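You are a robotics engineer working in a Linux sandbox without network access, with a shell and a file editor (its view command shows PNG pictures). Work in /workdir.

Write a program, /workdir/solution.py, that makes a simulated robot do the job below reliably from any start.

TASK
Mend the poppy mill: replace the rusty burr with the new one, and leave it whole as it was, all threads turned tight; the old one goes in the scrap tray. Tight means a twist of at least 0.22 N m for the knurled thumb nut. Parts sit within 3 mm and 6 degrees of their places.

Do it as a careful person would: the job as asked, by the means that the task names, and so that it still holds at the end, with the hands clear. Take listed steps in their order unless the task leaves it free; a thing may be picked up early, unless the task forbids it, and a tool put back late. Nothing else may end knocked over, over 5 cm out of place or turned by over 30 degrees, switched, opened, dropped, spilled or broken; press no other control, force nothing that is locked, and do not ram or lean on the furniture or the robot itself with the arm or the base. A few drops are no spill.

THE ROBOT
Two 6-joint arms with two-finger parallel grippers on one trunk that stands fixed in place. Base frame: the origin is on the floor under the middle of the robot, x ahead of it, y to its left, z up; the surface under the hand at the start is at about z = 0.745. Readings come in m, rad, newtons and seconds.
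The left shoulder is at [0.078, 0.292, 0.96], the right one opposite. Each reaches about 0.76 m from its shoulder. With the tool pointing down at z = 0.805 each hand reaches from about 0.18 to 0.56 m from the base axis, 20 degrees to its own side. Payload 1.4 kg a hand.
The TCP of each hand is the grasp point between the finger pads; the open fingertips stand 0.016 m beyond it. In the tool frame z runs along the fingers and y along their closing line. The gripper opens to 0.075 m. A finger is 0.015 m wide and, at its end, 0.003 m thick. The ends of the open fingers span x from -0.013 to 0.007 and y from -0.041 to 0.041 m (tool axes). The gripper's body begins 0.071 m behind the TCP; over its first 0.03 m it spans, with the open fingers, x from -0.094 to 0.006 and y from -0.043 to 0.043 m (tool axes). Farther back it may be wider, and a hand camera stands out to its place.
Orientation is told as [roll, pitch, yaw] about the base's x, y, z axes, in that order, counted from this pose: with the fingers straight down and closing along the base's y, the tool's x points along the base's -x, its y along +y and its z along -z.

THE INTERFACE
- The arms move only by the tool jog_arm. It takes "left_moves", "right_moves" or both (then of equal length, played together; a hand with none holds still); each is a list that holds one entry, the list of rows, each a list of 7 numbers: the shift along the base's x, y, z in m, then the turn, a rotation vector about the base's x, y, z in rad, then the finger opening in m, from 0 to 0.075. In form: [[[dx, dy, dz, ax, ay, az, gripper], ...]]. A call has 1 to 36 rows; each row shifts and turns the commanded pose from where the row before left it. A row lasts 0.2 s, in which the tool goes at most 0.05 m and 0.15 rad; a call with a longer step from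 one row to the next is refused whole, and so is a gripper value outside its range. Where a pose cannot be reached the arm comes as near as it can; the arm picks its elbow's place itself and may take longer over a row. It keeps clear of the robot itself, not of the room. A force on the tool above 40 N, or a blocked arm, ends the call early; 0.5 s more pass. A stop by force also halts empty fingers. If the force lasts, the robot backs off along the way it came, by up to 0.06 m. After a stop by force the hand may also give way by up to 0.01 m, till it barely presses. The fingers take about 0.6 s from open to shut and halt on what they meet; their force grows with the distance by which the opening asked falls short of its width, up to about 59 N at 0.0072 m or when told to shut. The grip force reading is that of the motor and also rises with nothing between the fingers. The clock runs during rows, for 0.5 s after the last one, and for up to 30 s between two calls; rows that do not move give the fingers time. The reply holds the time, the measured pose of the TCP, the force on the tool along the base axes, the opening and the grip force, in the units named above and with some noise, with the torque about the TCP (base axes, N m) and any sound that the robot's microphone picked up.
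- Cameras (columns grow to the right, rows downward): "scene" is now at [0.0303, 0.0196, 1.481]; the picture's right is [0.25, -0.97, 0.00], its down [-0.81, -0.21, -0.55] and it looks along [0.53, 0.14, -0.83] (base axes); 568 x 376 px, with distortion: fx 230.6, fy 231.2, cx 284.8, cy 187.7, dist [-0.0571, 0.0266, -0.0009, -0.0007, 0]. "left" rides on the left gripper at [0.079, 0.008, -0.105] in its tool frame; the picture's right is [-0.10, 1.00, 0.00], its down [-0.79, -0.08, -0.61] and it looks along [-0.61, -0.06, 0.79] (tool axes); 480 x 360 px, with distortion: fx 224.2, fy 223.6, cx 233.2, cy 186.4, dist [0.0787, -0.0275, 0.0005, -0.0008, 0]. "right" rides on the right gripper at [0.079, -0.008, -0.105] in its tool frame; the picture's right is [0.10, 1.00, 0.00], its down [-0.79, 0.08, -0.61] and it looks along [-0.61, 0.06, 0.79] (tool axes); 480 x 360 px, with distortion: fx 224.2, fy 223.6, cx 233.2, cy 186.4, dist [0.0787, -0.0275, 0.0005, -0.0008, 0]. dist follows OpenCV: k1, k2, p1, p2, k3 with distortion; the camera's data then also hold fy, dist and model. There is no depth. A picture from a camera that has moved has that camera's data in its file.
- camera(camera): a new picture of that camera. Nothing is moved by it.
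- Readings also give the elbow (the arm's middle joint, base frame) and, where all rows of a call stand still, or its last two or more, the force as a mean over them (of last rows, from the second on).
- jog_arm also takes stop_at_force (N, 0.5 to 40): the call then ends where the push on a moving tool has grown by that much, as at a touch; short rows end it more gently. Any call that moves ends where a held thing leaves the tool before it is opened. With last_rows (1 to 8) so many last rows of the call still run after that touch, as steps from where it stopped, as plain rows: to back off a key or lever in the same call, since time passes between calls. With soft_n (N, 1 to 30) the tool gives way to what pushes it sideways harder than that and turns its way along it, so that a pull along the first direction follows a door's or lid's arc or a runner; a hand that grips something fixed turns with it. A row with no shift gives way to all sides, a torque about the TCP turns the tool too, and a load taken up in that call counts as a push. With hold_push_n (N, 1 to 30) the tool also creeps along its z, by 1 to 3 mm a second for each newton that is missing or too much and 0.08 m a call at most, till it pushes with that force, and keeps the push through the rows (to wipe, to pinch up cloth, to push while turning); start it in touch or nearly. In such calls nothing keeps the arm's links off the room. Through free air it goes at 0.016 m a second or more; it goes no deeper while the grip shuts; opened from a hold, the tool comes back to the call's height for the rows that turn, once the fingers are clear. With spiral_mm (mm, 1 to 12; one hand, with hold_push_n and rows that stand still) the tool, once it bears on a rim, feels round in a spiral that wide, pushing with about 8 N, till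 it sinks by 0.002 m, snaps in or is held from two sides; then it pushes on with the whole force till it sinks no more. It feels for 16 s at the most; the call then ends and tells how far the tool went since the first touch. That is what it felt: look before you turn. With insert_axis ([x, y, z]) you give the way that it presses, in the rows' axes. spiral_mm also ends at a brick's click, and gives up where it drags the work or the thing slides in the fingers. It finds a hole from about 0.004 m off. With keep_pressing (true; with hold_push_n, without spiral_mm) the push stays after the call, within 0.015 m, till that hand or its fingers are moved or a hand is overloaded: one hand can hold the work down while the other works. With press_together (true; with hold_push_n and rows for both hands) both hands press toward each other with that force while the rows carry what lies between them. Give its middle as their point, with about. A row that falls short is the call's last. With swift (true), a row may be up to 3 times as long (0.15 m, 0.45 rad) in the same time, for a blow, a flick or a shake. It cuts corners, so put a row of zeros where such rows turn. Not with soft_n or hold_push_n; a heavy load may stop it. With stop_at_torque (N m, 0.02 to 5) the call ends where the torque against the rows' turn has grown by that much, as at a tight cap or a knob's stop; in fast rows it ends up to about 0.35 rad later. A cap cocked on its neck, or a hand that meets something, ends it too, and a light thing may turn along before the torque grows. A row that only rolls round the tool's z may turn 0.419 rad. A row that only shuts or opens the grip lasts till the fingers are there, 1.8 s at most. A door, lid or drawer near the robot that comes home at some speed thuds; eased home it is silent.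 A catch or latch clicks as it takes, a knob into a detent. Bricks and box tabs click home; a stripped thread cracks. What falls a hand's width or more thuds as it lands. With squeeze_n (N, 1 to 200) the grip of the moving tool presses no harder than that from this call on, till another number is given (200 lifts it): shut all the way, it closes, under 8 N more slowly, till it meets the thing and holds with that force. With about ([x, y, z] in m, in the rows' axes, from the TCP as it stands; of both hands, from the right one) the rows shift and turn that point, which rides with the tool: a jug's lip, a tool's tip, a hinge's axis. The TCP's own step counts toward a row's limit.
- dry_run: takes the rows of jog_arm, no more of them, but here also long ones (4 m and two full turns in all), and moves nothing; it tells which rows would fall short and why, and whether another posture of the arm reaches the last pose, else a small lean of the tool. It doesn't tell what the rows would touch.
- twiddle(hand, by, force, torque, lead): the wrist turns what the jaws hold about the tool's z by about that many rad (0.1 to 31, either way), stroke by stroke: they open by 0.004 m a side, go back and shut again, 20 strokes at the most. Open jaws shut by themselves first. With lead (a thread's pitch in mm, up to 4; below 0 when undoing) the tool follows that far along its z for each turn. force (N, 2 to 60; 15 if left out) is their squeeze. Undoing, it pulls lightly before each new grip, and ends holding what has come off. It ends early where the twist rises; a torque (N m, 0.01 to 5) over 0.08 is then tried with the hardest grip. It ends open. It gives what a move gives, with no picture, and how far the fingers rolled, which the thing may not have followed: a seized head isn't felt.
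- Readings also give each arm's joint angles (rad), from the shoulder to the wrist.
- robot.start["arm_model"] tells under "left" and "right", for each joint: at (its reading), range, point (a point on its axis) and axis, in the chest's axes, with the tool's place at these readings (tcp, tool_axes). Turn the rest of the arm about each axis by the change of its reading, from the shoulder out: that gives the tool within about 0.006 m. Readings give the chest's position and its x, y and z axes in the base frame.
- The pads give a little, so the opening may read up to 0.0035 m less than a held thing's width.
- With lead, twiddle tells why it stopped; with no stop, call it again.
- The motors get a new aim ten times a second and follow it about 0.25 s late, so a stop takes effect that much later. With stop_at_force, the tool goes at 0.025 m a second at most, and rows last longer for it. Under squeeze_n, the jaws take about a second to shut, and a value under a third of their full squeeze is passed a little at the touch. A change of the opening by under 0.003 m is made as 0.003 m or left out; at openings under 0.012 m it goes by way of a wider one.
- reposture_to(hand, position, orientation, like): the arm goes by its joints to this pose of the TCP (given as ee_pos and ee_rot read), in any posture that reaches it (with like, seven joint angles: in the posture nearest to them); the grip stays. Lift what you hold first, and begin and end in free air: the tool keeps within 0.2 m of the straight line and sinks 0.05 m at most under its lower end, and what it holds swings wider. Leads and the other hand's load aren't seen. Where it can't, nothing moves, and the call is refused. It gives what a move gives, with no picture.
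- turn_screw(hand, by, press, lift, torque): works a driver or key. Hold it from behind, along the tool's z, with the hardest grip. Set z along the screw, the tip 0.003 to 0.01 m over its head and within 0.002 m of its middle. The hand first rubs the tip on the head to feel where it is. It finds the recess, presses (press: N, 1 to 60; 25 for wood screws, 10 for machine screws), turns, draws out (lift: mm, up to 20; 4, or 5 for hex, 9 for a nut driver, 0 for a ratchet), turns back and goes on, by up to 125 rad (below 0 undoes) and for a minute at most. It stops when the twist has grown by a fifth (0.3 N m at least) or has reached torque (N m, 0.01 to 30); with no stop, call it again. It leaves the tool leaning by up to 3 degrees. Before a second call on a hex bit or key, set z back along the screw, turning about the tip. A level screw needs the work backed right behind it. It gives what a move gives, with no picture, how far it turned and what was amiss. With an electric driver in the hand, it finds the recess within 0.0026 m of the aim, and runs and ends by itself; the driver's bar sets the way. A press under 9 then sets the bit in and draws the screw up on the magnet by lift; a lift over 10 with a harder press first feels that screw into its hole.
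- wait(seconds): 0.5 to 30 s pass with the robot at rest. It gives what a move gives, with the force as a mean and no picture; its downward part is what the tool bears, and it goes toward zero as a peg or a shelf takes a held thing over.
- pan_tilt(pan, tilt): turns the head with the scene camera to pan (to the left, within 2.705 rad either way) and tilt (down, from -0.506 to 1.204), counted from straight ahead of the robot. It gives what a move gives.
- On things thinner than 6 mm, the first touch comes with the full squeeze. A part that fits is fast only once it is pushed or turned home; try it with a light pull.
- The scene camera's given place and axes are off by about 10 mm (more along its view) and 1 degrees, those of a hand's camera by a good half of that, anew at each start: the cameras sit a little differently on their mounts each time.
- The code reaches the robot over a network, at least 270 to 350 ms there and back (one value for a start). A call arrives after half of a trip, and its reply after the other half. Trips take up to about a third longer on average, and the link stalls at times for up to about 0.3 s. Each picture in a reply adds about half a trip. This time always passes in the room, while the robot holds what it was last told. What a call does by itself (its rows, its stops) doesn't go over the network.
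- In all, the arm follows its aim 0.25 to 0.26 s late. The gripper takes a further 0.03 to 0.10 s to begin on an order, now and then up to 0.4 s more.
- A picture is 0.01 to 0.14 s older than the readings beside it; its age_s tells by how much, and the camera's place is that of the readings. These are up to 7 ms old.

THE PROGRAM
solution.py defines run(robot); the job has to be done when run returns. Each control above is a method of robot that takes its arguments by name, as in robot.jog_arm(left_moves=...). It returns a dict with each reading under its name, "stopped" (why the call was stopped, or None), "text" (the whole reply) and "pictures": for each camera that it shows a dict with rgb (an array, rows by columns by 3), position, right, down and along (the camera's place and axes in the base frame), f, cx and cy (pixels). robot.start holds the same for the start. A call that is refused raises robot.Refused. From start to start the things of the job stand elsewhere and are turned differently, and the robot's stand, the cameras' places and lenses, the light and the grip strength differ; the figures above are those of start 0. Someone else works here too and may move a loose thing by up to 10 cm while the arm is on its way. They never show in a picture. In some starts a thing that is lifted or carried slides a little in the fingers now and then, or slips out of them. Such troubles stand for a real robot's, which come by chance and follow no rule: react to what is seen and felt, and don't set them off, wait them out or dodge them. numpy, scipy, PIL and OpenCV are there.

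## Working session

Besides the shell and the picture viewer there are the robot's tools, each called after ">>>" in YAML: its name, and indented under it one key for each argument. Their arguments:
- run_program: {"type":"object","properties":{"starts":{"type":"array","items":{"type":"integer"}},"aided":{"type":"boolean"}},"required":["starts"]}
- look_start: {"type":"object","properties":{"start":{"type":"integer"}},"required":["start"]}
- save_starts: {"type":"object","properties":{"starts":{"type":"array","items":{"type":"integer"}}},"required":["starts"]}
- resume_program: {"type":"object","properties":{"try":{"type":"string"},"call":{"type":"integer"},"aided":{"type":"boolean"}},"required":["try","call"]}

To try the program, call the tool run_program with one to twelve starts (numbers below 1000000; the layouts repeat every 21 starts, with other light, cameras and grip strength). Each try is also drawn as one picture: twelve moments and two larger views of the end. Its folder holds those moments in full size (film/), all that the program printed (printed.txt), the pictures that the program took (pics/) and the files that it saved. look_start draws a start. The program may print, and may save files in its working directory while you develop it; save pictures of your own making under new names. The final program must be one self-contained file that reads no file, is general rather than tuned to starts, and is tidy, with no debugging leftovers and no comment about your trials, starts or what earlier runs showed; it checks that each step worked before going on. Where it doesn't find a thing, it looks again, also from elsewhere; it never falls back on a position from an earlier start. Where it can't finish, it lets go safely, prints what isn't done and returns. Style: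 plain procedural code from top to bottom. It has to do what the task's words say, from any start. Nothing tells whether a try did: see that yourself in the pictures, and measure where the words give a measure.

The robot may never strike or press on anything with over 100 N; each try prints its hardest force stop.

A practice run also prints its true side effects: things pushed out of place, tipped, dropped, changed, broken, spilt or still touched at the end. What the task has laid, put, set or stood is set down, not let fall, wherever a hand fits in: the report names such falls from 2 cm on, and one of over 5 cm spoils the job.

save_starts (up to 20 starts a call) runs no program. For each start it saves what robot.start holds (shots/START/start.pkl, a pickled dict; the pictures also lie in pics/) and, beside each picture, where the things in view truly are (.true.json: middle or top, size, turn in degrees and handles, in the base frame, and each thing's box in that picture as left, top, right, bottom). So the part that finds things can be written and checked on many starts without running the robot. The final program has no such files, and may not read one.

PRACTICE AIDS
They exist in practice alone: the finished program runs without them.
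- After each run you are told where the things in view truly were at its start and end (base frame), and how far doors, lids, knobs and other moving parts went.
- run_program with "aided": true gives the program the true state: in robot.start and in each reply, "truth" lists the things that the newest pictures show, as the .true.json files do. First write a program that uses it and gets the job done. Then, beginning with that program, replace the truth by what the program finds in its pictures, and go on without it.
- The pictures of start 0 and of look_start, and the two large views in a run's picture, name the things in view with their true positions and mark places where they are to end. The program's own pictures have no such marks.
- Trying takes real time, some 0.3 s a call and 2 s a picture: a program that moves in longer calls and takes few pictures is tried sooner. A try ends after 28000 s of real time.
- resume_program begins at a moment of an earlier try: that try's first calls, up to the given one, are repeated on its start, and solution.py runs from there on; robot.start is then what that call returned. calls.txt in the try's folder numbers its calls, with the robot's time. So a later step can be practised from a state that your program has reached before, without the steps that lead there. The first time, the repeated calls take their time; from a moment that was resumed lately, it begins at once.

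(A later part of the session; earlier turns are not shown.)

```bash
cd /workdir; wc -l src/*.py; cat go.sh; cat dev.py | head -150; ls
```

```text
  488 src/a_base.py
  374 src/b_vision.py
  131 src/c_plan.py
  721 src/d_steps.py
 1714 total
#!/bin/bash
# go.sh 'arguments of dev.run'
printf "import sys\nsys.path.insert(0,'/workdir')\nimport dev\n$2\ndef run(robot):\n    dev.run(robot,$1)\n" > /workdir/solution.py
"""development harness: builds sol.py, records, keeps checkpoints, replays and logs"""
import sys,os,pickle,importlib.util,traceback,time,glob
import numpy as np, cv2
from scipy.spatial.transform import Rotation as Rot
np.set_printoptions(precision=1,suppress=True,linewidth=220)
def source(): return ''.join(open(f).read() for f in sorted(glob.glob('/workdir/src/*.py')))
def load(text=None):
    path='/tmp/sol_%d.py'%os.getpid()
    open(path,'w').write(text or source())
    spec=importlib.util.spec_from_file_location('sol',path); m=importlib.util.module_from_spec(spec); spec.loader.exec_module(m); return m
class End(BaseException): pass
class Refused(Exception): pass
def folder(run): return glob.glob(f'/workdir/runs/{run}*')[0]
def records(folder):
    out=[]
    with open(folder+'/rec.pkl','rb') as f:
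        while True:
            try: out.append(pickle.load(f))
            except Exception: return out
def pack(r):
    r=dict(r); r['pictures']={k:{**p,'rgb':cv2.imencode('.png',p['rgb'],[cv2.IMWRITE_PNG_COMPRESSION,1])[1]} for k,p in r.get('pictures',{}).items()}; return r
def unpack(r):
    r=dict(r); r['pictures']={k:{**p,'rgb':cv2.imdecode(p['rgb'],1)} for k,p in r.get('pictures',{}).items()}; return r
class Robot:
    """live, or replaying a record whose first entry is call n0"""
    def __init__(s,live=None,old=None,n0=0,save=None):
        s.live=live; s.old=old; s.n=s.n0=n0; s.f=open(save,'wb') if save else None
        s.Refused=live.Refused if live else Refused; s.truth={}; s.seen={}; s.t=0; s.last=None; s.log=print
        s.start=unpack(old[0][2]) if old else live.start; s.put('start',{'n0':n0},s.start)
    def put(s,k,kw,r):
        if s.f: pickle.dump((k,kw,pack(r)),s.f); s.f.flush()
        s.t=r.get('time_s',s.t); s.reply=r
        if 'left_width' in r: s.last=r
        if r.get('pictures'):
            s.seen={t['name']:t for t in r.get('truth',[]) if 'centre' in t}; s.truth.update(s.seen)
    def spy(s):
        if s.live and s.spying: r=s.live.camera(camera='scene'); s.n+=1; s.put('spy',{},r); return True
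    spying=False
    def __getattr__(s,k):
        def call(**kw):
            if s.live: r=getattr(s.live,k)(**kw)
            else:
                while s.n+1-s.n0<len(s.old) and s.old[s.n+1-s.n0][0]=='spy': s.n+=1
                if s.n+1-s.n0>=len(s.old): raise End('end of record')
                k0,kw0,r=s.old[s.n+1-s.n0]
                if k0!=k or any((h+'_moves' in kw)!=(h+'_moves' in kw0) for h in('left','right')): raise End(f'replay diverges at {s.n+1}: {k0} vs {k}')
                r=unpack(r)
            s.n+=1; s.put(k,kw,r)
            x=' | '.join(l for l in r.get('text','').split('\n') if l and not l.startswith(('time_s','left_','right_','chest','head pan','left j','right j','stops so')))
            if k=='jog_arm' and (r['stopped'] or x): s.log('  !!',x[:260])
            return r
        return call
def save_state(sol,r,index,path):
    w={k:v for k,v in vars(sol.world).items() if k!='robot'}; pickle.dump(dict(world=w,index=index,n=r.n,truth=r.truth),open(path,'wb'))
STATE=('p','R','place','left_at')
def load_state(sol,r,path):
    """the saved state, with the constants of the present code"""
    st=pickle.load(open(path,'rb')); W=sol.world; start=pickle.load(open('/workdir/shots/0/start.pkl','rb'))
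    class R0: pass
    R0.start=start; sol.set_up(R0); fresh=dict(vars(W)); vars(W).update(st['world']); W.robot=r; r.truth={**st['truth'],**r.truth}
    for k,v in fresh.items():
        if hasattr(v,'bands'):
            old=getattr(W,k); vars(old).update({a:b for a,b in vars(v).items() if a not in STATE and (a in CONST or a not in vars(old))})
        elif hasattr(v,'side'):
            old=getattr(W,k); vars(old).update({a:b for a,b in vars(v).items() if a not in vars(old) or a in('low','high')})
    if 'doubt' not in vars(pickle.load(open(path,'rb'))['world']['old']):
        for t in W.things:
            if t.place=='table' and t is not W.foot: t.doubt=.015 if t in(W.new,W.tray) else .003; t.p=np.r_[t.p[:2],.006*(t is W.new)]
    if not hasattr(W,'cap_fast'): W.cap_fast=W.cap.place=='mill'
    return st['index']
CONST=('bands','hue','seat','grip','width','bore','marks','power','weight','extras')
def play(sol,r,f,state=None,main=None,keep=True,until=None,draw=None,data=None,stop=None):
    import hooks
    first=load_state(sol,r,state) if state else 0
    hooks.install(sol,r,f,draw,stop,data); plan,attempt=sol.plan,sol.attempt; count=[first]
    def counted(step,parts):
        if keep: save_state(sol,r,count[0],f'state_{r.n}.pkl')
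        if until is not None and count[0]>=until: raise End(f'before step {until}')
        r.log('=== step',count[0]); count[0]+=1; return attempt(step,parts)
    sol.attempt=counted; sol.plan=lambda:plan()[first:]
    if state: sol.set_up=lambda robot:None
    try: (main or (lambda sol,r:sol.run(r)))(sol,r)
    except End as e: print('End',e); print('End',e,file=f)
    except Exception as e: traceback.print_exc(file=f,limit=-3); print('EXC',repr(e)[:200])
    f.flush()
def run(robot,resume=None,main=None,patch=None,spy=False,**options):
    text=source(); open('sol.py','w').write(text); sol=load(text); t=time.time()
    r=Robot(robot,None,resume[1] if resume else 0,'rec.pkl')
    r.spying=spy
    if patch: patch(sol,r)
    play(sol,r,open('log.txt','w'),resume and f'{folder(resume[0])}/state_{resume[1]}.pkl',main,**options)
    print('calls',r.n,'t',r.t,'real',round(time.time()-t))
__pycache__
cal1.pkl
cal1.py
cal2.py
cmdlog.py
collect.py
colours.py
colours2.py
d
dev.py
ed.py
elbow.py
fdata.pkl
fing.pkl
fingerba.py
fingerba2.py
fits
go.sh
hooks.py
jumps.py
kin0.py
lay.py
lib0.py
map0.py
millba.py
mock.py
mont.py
mot.py
pics
plt0.py
refit.py
replay.py
runs
shapeba.py
shots
slips.py
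solution.py
src
start0
tab.py
v
vis0.py
x_spiral.py
x_sync.py
```

```bash
cd /workdir; cat src/a_base.py
```

```text
"""Mends the poppy mill.

The left hand takes the mill apart, parks the parts on the table and builds it up again with the
new burr. The right hand takes the rusty burr to the scrap tray.

The arms are soft and their readings are off, so every picture of the mill also corrects a model
of the arm that took it. Heights are counted from the table top, and the place of a hand is its
grip point, just behind the finger tips.
"""
from types import SimpleNamespace

import cv2
import numpy as np
from numpy.linalg import inv, norm, solve
from scipy.spatial.transform import Rotation

MM = 0.001
DEG = np.pi / 180
UP = np.array([0.0, 0.0, 1.0])
TABLE = 0.745

# The arms. The joints give like springs, and friction keeps them short of their aim.
JOINTS = [0, 1, 3, 4, 5, 6]
SHOULDER, ELBOW = np.eye(6)[1:3]
STIFFNESS = np.array([80.0, 80.0, 80.0, 10.0, 10.0, 10.0])
FRICTION = np.array([0.008, 0.021, 0.019, 0.014, 0.011, 0.009])
LAG = np.array([0.0, 0.0, 0.0, 0.09, 0.09, 0.09])
LEAST_MOVE = np.array([0.0015, 0.003, 0.004, 0.003, 0.003, 0.003])
LOAD_SAG = np.array([0.0, 0.003, 0.003, 0.008, 0.008, 0.0])
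ELBOW_RANGE = 0.6, 2.6
STAND_FRONT = 0.156
STAND_TOP = 0.135

# Errors of an arm's readings: joint zeros, sag under the reach and under the hand's own weight,
# place of the base, seat of the hand, and a remainder that holds only near one posture.
USUAL_ERRORS = np.r_[np.zeros(6), 0, 0.07, 0, 0.08, 0.04, 0, 0, 0.05, 0.06, 0.03, 0, 0, np.zeros(15)]
ERROR_SPREAD = np.r_[[0.035] * 6, [0.04] * 12, 0.015, 0.015, 0.005, [0.001] * 3, [0.008] * 3,
                     [0.0007] * 3, [0.004] * 3]
REMAINDER = slice(27, 33)

# The hand, in tool axes from the grip point. A finger's outline is given from its pad.
DOWN = np.diag([-1.0, 1.0, -1.0])
GRIP_POINT = np.array([0.0, 0.0, 10.0]) * MM
HAND_MASS = np.array([-40.0, 0.0, -120.0]) * MM
WIDE_OPEN = 0.075
FINGER = np.array([[-55.9, 2.4, -52.1], [-34.5, 1.0, -27.4], [-15.2, 0.1, -4.0], [-4.8, 0.0, 6.0], [6.0, 0.0, 6.0],
                   [6.0, 2.6, 6.0], [7.3, 6.5, -22.0], [7.8, 15.5, -45.0], [8.1, 20.6, -58.0]]) * MM
FINGER_ROOT = np.array([[9.0, 27.0, -70.0], [9.0, 27.0, -85.0], [-75.0, 3.0, -76.0]]) * MM
RAIL = np.array([[9.0, -70.0, -68.0], [9.0, 70.0, -68.0], [9.0, 70.0, -110.0], [9.0, -70.0, -110.0]]) * MM
BODY = np.r_[np.mgrid[-100:12:7j, -75:75:9j, -66:-65].reshape(3, -1).T,
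             np.mgrid[54:104:3j, -28:28:3j, -140:-90:3j].reshape(3, -1).T] * MM

# The mill.
AXLE_TOP = 0.152
AXLE_RADIUS = 0.004
PIN = 0.006
PITCH = 0.00125
FREE_TURNS = 5.6
NUT_GRIP = 0.0105
TWIST = 0.40
BOARD_FLOOR = 0.006
TRAY_FLOOR = 0.004
RUST_ON_RED = np.float32([3, -2, 0])

world = SimpleNamespace()


class Trouble(Exception):
    """A step did not work."""


# ---------------------------------------------------------------- geometry

def turn(vector):
    return cv2.Rodrigues(np.asarray(vector, float))[0]


def turn_of(R):
    return Rotation.from_matrix(R).as_rotvec()


def axes_of(vectors):
    u, _, v = np.linalg.svd(np.array(vectors, float).T)
    return u @ v


def wrap(angle, period=2 * np.pi):
    return (angle + period / 2) % period - period / 2


def attitude(yaw, lean):
    """Tool axes. With a positive lean the fingers point forward, away from the hand's camera."""
    return turn(yaw * UP) @ turn([0, -lean, 0]) @ DOWN


def yaw_of(R):
    return np.arctan2(-R[0, 1], R[1, 1])


def heading(yaw):
    return np.array([np.cos(yaw), np.sin(yaw), 0.0])


def circle(count, power=2):
    """Points round a unit circle, or with a high power round a square with blunt corners."""
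    angles = np.arange(count) * 2 * np.pi / count
    points = np.c_[np.cos(angles), np.sin(angles), np.zeros(count)]
    return points / norm(points, power, axis=1)[:, None]


def subdivide(corners, count):
    """Evenly spread points on each stretch between corners, and the way the line runs at each."""
    steps = np.diff(corners, axis=0)
    shares = (np.arange(count)[:, None] + 0.5) / count
    return (corners[:-1, None] + shares * steps[:, None]).reshape(-1, 3), np.repeat(steps, count, axis=0)


def both_fingers(points, opening):
    points = points + [0, opening / 2, 0]
    return np.r_[points, points * [1, -1, 1]]


# ---------------------------------------------------------------- the things of the job

def make_thing(name, bands, hue, seat=0, grip=0, width=0, bore=None, marks=None, extras=(), power=2, weight=0):
    """Sizes in mm, weight in N. A band is a cone (low radius, low z, high radius, high z) and an extra is one
    that stands out along the thing's x. The bore is a radius and the z of its mouth. The hue weighs log
    colours to tell the table from the thing."""
    return SimpleNamespace(name=name, bands=np.array(bands) * MM, hue=np.array(hue, np.float32), seat=seat * MM,
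                           grip=grip * MM, width=width * MM, bore=bore and np.array(bore) * MM, marks=marks, power=power,
                           extras=[(np.array([x, 0, 0]) * MM, np.array(band) * MM) for x, band in extras],
                           weight=weight, p=None, R=np.eye(3), doubt=0.0, place="table", holder=None)


def rings(centres, radius, z):
    """Small level circles along a thing's x, as points and tangents."""
    unit = circle(12)
    points = np.concatenate([unit * radius + [x, 0, z] for x in centres]) * MM
    return points, np.tile(np.cross(UP, unit), (len(centres), 1))


def crank_marks():
    sides = [subdivide(np.array([[18.0, y, 45.0], [56.0, y, 45.0]]) * MM, 10) for y in (-7.0, 7.0)]
    return tuple(np.concatenate(column) for column in zip(*sides, rings([70], 11.5, 78), rings([70], 12, 58)))


def make_things():
    crank = [(x, (9, 40, 9, 46)) for x in (22, 34, 46, 58)] + [(70, (13, 44, 13, 80))]
    burr = dict(bands=[(27, 0, 27, 12)], seat=42, grip=11.5, width=54, bore=(4.5, 12), marks=rings([-16, 16], 2.7, 12),
                weight=2.6)
    world.foot = make_thing("mill", [(67.3, 7.2, 67.9, 29.2)], (3, -3, 0),
                            marks=rings([-16, 16], 2, 49))
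    world.old = make_thing("rusty burr", hue=(-3, 4, 0), **burr)
    world.new = make_thing("new burr", hue=(0, 0, -3), **burr)
    world.runner = make_thing("runner", [(27, 0, 27, 14)], (3, 0, -1.5), 54, 14, 54, (4.5, 14), rings([-16, 16], 2, 20),
                              weight=3.0)
    world.hopper = make_thing("hopper", [(24, 0, 24, 8), (24, 8, 29.1, 36.3), (15.5, 36.3, 15.5, 48)], (1, -3, 4),
                              68, 25, 57, (4.4, 46.4), crank_marks(), extras=crank, weight=5.0)
    world.collar = make_thing("collar", [(12, 0, 12, 12)], (0, 0, -4), 116, 12, 24, (5, 12), weight=0.3)
    world.nut = make_thing("nut", [(17.8, 4, 17.8, 14)], (0, -2, 3), 128, 12, 35, (4, 14), weight=0.8)
    world.cap = make_thing("cap", [(8.8, 0, 8.4, 15.5)], (2, 0, 0), 143, 12.5, 18)
    world.tray = make_thing("scrap tray", [(55.5, 4, 55, 21.5)], (-2, 2, 0), power=12)
    world.stack = [world.old, world.runner, world.hopper, world.collar, world.nut, world.cap]
    world.things = [world.foot, world.tray, world.new] + world.stack
    for part in world.stack:
        part.place = "mill"
    world.crank_yaw = None
    world.board = None
    world.cap_fast = True


def mill_shape():
    """The foot with the parts that are on it and what shows of the axle, as one thing."""
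    bands = list(world.foot.bands) + [np.array([18, 29.2, 18, 42]) * MM]
    extras = []
    for part in world.stack:
        lift = np.array([0, part.p[2], 0, part.p[2]])
        bands += list(part.bands + lift)
        extras += [(part.R @ middle, band + lift) for middle, band in part.extras if world.crank_yaw is not None]
    if bands[-1][3] < AXLE_TOP:
        bands.append([AXLE_RADIUS, bands[-1][3], AXLE_RADIUS, AXLE_TOP - 0.4 * MM])
    return SimpleNamespace(bands=np.array(bands), extras=extras, p=world.foot.p, R=np.eye(3), bore=None, power=2)


def move_mill(p):
    world.foot.p = np.array([p[0], p[1], 0.0])
    for part in world.stack:
        part.p = world.foot.p + (part.seat if part.p is None else part.p[2]) * UP


def loose_seat(part):
    """The height at which a part rests when it is only laid on the mill."""
    return part.seat + FREE_TURNS * PITCH * (part is world.nut)


def in_tray(thing):
    return thing is world.old and np.abs((thing.p - world.tray.p) @ world.tray.R)[:2].max() < 0.027


def cones(thing):
    """The middle of each cone of a thing in its own axes, with the cone's band."""
    return [(np.zeros(3), band) for band in thing.bands] + thing.extras


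def cone_points(middle, band, power=2):
    unit = circle(24, power)
    return middle + np.r_[unit * band[0] + band[1] * UP, unit * band[2] + band[3] * UP]


# ---------------------------------------------------------------- model of an arm

def make_arm(start, name, side):
    model = start["arm_model"][name]
    origin = np.array(start["chest position"]) - TABLE * UP
    axis = np.array(model["axis"])[JOINTS]
    low, high = np.array(model["range"])[JOINTS].T
    low[2], high[2] = ELBOW_RANGE
    return SimpleNamespace(name=name, side=side, at=np.array(model["at"])[JOINTS], low=low, high=high,
                           point=np.array(model["point"])[JOINTS] + origin, axis=axis / norm(axis, axis=1)[:, None],
                           tcp=np.array(model["tcp"]) + origin, tool=axes_of(model["tool_axes"]),
                           errors=USUAL_ERRORS.copy(), doubt=np.diag(ERROR_SPREAD ** 2),
                           friction=FRICTION.copy(), bias=np.zeros(6), opening=WIDE_OPEN,
                           part=None, load=0.0, checked_at=None)


def forward(arm, q):
    """Pose and Jacobian of the TCP as the robot reckons them."""
    R, shift, axes, points = np.eye(3), np.zeros(3), [], []
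    for axis, point, angle in zip(arm.axis, arm.point, q - arm.at):
        axes.append(R @ axis)
        points.append(R @ point + shift)
        R = R @ turn(axis * angle)
        shift = points[-1] - R @ point
    p = R @ arm.tcp + shift
    return p, R @ arm.tool, np.c_[np.cross(axes, p - np.array(points)), axes].T


def sag_loads(arm, q):
    _, R, J = forward(arm, q)
    return -J[2], J[3:].T @ np.cross(UP, R @ HAND_MASS)


def true_pose(arm, q):
    """Pose and Jacobian of the grip point, with the arm's known errors taken out."""
    errors = arm.errors
    reach, wrist = sag_loads(arm, q)
    p, R, J = forward(arm, q + errors[0:6] + (errors[6:12] + LOAD_SAG * arm.load) * reach + errors[12:18] * wrist)
    lever = R @ (GRIP_POINT + errors[21:24])
    J[:3] += np.cross(J[3:].T, lever).T
    return p + lever + errors[18:21] + errors[27:30], turn(errors[30:33]) @ R @ turn(errors[24:27]), J


def error_slopes(arm):
    """How the hand's shift and turn depend on each of the arm's errors."""
    _, R, J = true_pose(arm, arm.q)
    reach, wrist = sag_loads(arm, arm.q)
    return np.c_[J, J * reach, J * wrist, np.eye(6, 3), np.kron(np.eye(2), R), np.eye(6)]


def bearing(arm, p):
    return np.arctan2(p[1] - arm.point[0, 1], p[0] - arm.point[0, 0])


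def joints_for(arm, p, R, q=None):
    """Joint readings that truly give a pose, and the angle by which they stay within their ranges."""
    if q is None:
        out = bearing(arm, p)
        q = np.array([-arm.side * out, 0.6, 1.6, 1.0, 1.57, arm.side * wrap(yaw_of(R) - out)])
    for _ in range(20):
        p_now, R_now, J = true_pose(arm, q)
        miss = np.r_[p - p_now, turn_of(R @ R_now.T)]
        if np.abs(miss).max() < 5e-5:
            return q, min((q - arm.low).min(), (arm.high - q).min())
        step = solve(J.T @ J + 1e-5 * np.eye(6), J.T @ miss)
        q = q + step * min(1.0, 0.4 / np.abs(step).max())
    return q, -1.0


def set_joints(arm, q):
    arm.q = q
    arm.p, arm.R, _ = true_pose(arm, q)
    if arm.part:
        arm.part.p, arm.part.R = arm.p + arm.R @ arm.hold_p, arm.R @ arm.hold_R


def read(reply):
    """Take over the readings. The tool's pose is read more finely than the joints, so both count."""
    weights = np.repeat([10.0, 1.0], 3)
    for arm in (world.left, world.right):
        q = np.array(reply[arm.name + "_joint angles"])[JOINTS]
        p, R, J = forward(arm, q)
        R_read = Rotation.from_euler("xyz", reply[arm.name + "_ee_rot"]).as_matrix() @ DOWN
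        miss = np.r_[reply[arm.name + "_ee_pos"] - TABLE * UP - p, turn_of(R_read @ R.T)] * weights
        J = J * weights[:, None]
        set_joints(arm, q + solve(J.T @ J + np.eye(6), J.T @ miss))
        arm.width = reply[arm.name + "_width"]
    heard = str(reply.get("heard"))
    world.cap_fast = "snap" in heard or (world.cap_fast and "pop" not in heard)


# ---------------------------------------------------------------- motion

def send(arm, commands, **options):
    """Play joint commands, one a row."""
    commands = np.clip(commands, arm.low - 0.15 * ELBOW + 0.01, arm.high + 0.05 * ELBOW - 0.01)
    p, R, _ = forward(arm, arm.command)
    rows = []
    for q in commands:
        p_next, R_next, _ = forward(arm, q)
        step = np.r_[p_next - p, turn_of(R_next @ R.T)].round(7)
        count = int(max(norm(step[:3]) / 0.049, norm(step[3:]) / 0.148) / (3 if options.get("swift") else 1)) + 1
        rows += [(step / count).tolist() + [float(arm.opening)]] * count
        p, R = p_next, R_next
    arm.command = commands[-1]
    for begin in range(0, len(rows), 36):
        reply = world.robot.jog_arm(**{arm.name + "_moves": [rows[begin:begin + 36]]}, **options)
        read(reply)
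        stopped = reply["stopped"] or "out of reach" in reply["text"]
        if stopped:
            read(world.robot.wait(seconds=1.0))
            arm.command = arm.q
            break
    if arm.part and arm.width < arm.part.width - 0.006:
        part, arm.part, arm.load = arm.part, None, 0.0
        part.place = "lost"
        raise Trouble(f"the {part.name} slipped out of the fingers")
    if stopped:
        raise Trouble(f"the {arm.name} arm was stopped")


def aim_for(arm, q, push=0.0):
    """The aim that holds the arm in a posture while it bears its load and pushes down with a force."""
    weight = arm.part.weight if arm.part else 0.0
    return q + arm.bias + (weight - push) * forward(arm, q)[2][2] / STIFFNESS


def drive(arm, path, push=0.0, free=True, **options):
    """Follow a joint path, each joint led by its friction, and end by pushing down with a force.
    Moves through free air also teach how much lead each joint needs. Gives the way each joint last went."""
    start = anchor = arm.q
    padded = np.vstack([start, path, path[-1]])
    way, commands = np.zeros(6), []
    for behind, q, ahead in zip(padded, path, padded[2:]):
        moved = np.abs(q - anchor) > LEAST_MOVE
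        way, anchor = np.where(moved, np.sign(q - anchor), way), np.where(moved, q, anchor)
        commands.append(aim_for(arm, q) + arm.friction * way + LAG * (ahead - behind) / 0.4)
    commands.append(aim_for(arm, path[-1], push) + arm.friction * way)
    arm.load = arm.part.weight if arm.part and push <= 0 else 0.0
    send(arm, commands, **options)
    if free and not push:
        short = np.clip(path[-1] - arm.q, -0.01, 0.01) * (np.abs(arm.q - start) > 0.02)
        arm.bias = arm.bias + 0.3 * short
        arm.friction = np.clip(arm.friction + 0.2 * short * way, 0.5 * FRICTION, 2 * FRICTION)
    return way


def creep(arm, change, last_way):
    """Move joints by small amounts. One that goes on the way it last went needs no new lead."""
    way = np.sign(change)
    fresh = aim_for(arm, arm.q) + change + 0.7 * arm.friction * way
    send(arm, [np.where(way * last_way > 0, arm.command + 0.9 * change, fresh)])
    return way


def rock(arm, push):
    """Work a held part along the axle: rock the wrist while pushing."""
    angles = np.arange(12) * np.pi / 4
    sway = np.c_[np.zeros((12, 3)), np.cos(angles), np.sin(angles), np.sin(1.5 * angles)]
    send(arm, aim_for(arm, arm.q, push) + sway * (arm.friction + 0.025))


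def settle(arm):
    """After a stop the robot's aim is only roughly known. Shaken ever less, the joints come to rest on it."""
    sway = np.repeat(np.r_[np.linspace(2.5, 0.7, 8) * (-1) ** np.arange(8), 0], 2)
    send(arm, arm.command + sway[:, None] * FRICTION)
    arm.command, arm.bias = arm.q, np.zeros(6)


def press(arm, push):
    """Push down, with the arm eased each time to where the held part leads it, till it sinks no more."""
    for _ in range(6):
        height = arm.p[2]
        drive(arm, [arm.q], push=push)
        if arm.p[2] > height - MM:
            return


def pace(arm, path, step, swing=0.25):
    """Spread a joint path over rows of at most that step and swing, with a soft start and end."""
    poses = [forward(arm, q) for q in path]
    lengths = np.cumsum([0] + [max(norm(b[0] - a[0]) / step, norm(turn_of(b[1] @ a[1].T)) / swing, 1e-9)
                               for a, b in zip(poses, poses[1:])])
    count = int(1.5 * lengths[-1]) + 1
    times = np.arange(1, count + 1) / count
    reached = (times - np.sin(2 * np.pi * times) / (4 * np.pi)) * lengths[-1]
    return [np.array([np.interp(length, lengths, column) for column in np.transpose(path)]) for length in reached]


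def line(arm, p, R):
    """Joint path that takes the hand straight to a pose."""
    swing = turn_of(R @ arm.R.T)
    count = int(max(norm(p - arm.p) / 0.02, norm(swing) / 0.1)) + 1
    path = [arm.q]
    for share in np.arange(1, count + 1) / count:
        q, room = joints_for(arm, arm.p + share * (p - arm.p), turn(share * swing) @ arm.R, path[-1])
        if room < -0.05:
            raise Trouble(f"the {arm.name} hand cannot reach")
        path.append(q)
    return path


def column(arm, q, top):
    """Joint path straight up from a posture to a height, or as far as the arm reaches."""
    p, R, _ = true_pose(arm, q)
    path = [q]
    while p[2] < top - MM:
        p = p + min(0.008, top - p[2]) * UP
        q, room = joints_for(arm, p, R, q)
        if room < 0.015:
            break
        path.append(q)
    return path


def go(arm, p, R, step=0.04, **options):
    return drive(arm, pace(arm, line(arm, p, R), step, 0.13), **options)


def travel(arm, p, R):
    """Go up, across above everything on the table, and down to a pose. An empty hand opens wide."""
    arm.opening = 0.0 if arm.part else WIDE_OPEN
    goal, room = joints_for(arm, p, R)
    if room < 0:
        raise Trouble(f"the {arm.name} hand cannot reach")
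    top = AXLE_TOP + 0.028 + (arm.part.grip if arm.part else 0.012)
    rise, sink = column(arm, arm.q, top), column(arm, goal, top)[::-1]
    legs = [leg for leg in (rise, np.linspace(rise[-1], sink[0], 12), sink) if len(leg) > 1]
    drive(arm, [q for leg in legs for q in pace(arm, leg, 0.06)], swift=True)


def nudge(arm, p, tolerance, leeway=1.2 * MM):
    """Close in on a point with the wrist while friction holds the other joints. The shoulder helps
    where the height is off by more than the leeway."""
    way, R = np.zeros(6), arm.R
    for _ in range(6):
        miss = p - arm.p
        level = abs(miss[2]) < leeway
        if (level and norm(miss[:2]) < tolerance) or norm(turn_of(arm.R @ R.T)) > 2.5 * DEG:
            return
        J = true_pose(arm, arm.q)[2][:3]
        change = np.zeros(6)
        if level:
            change[3:5] = solve(J[:2, 3:5], miss[:2])
        else:
            change[[1, 3, 4]] = solve(J[:, [1, 3, 4]], miss)
        way = creep(arm, change * (np.abs(change) * norm(J, axis=0) > 0.6 * tolerance), way)


def dip(arm, depth, push=0.0):
    """Lower or raise the hand by the shoulder alone, which keeps it closest to its spot."""
    change = -depth / true_pose(arm, arm.q)[2][2, 1] * SHOULDER
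    drive(arm, pace(arm, [arm.q, arm.q + change], 0.004), push=push, free=False)


def go_exactly(arm, p, R, tolerance, step=0.04):
    way = go(arm, p, R, step)
    for _ in range(3):
        if norm(p - arm.p) < 0.004 and norm(turn_of(R @ arm.R.T)) < 0.02:
            break
        change = joints_for(arm, p, R, arm.q)[0] - arm.q
        way = creep(arm, change * (np.abs(change) > LEAST_MOVE), way)
    nudge(arm, p, tolerance)


def reach_down(arm, p, R):
    """Line the hand up a little above a point, with the finger tips clear of the table, and sink to it."""
    arc = true_pose(arm, joints_for(arm, p, R, arm.q)[0])[2][:3, 1]
    go_exactly(arm, p + 0.005 * arc / arc[2], R, 1.5 * MM, step=0.02)
    way = np.zeros(6)
    for _ in range(4):
        if arm.p[2] > p[2] + MM:
            way = creep(arm, (p[2] - arm.p[2]) / arc[2] * SHOULDER, way)


def set_fingers(arm, opening):
    """Work the fingers, with the arm relaxed where it stands."""
    arm.opening = min(opening, WIDE_OPEN)
    send(arm, [arm.q + arm.bias])
```

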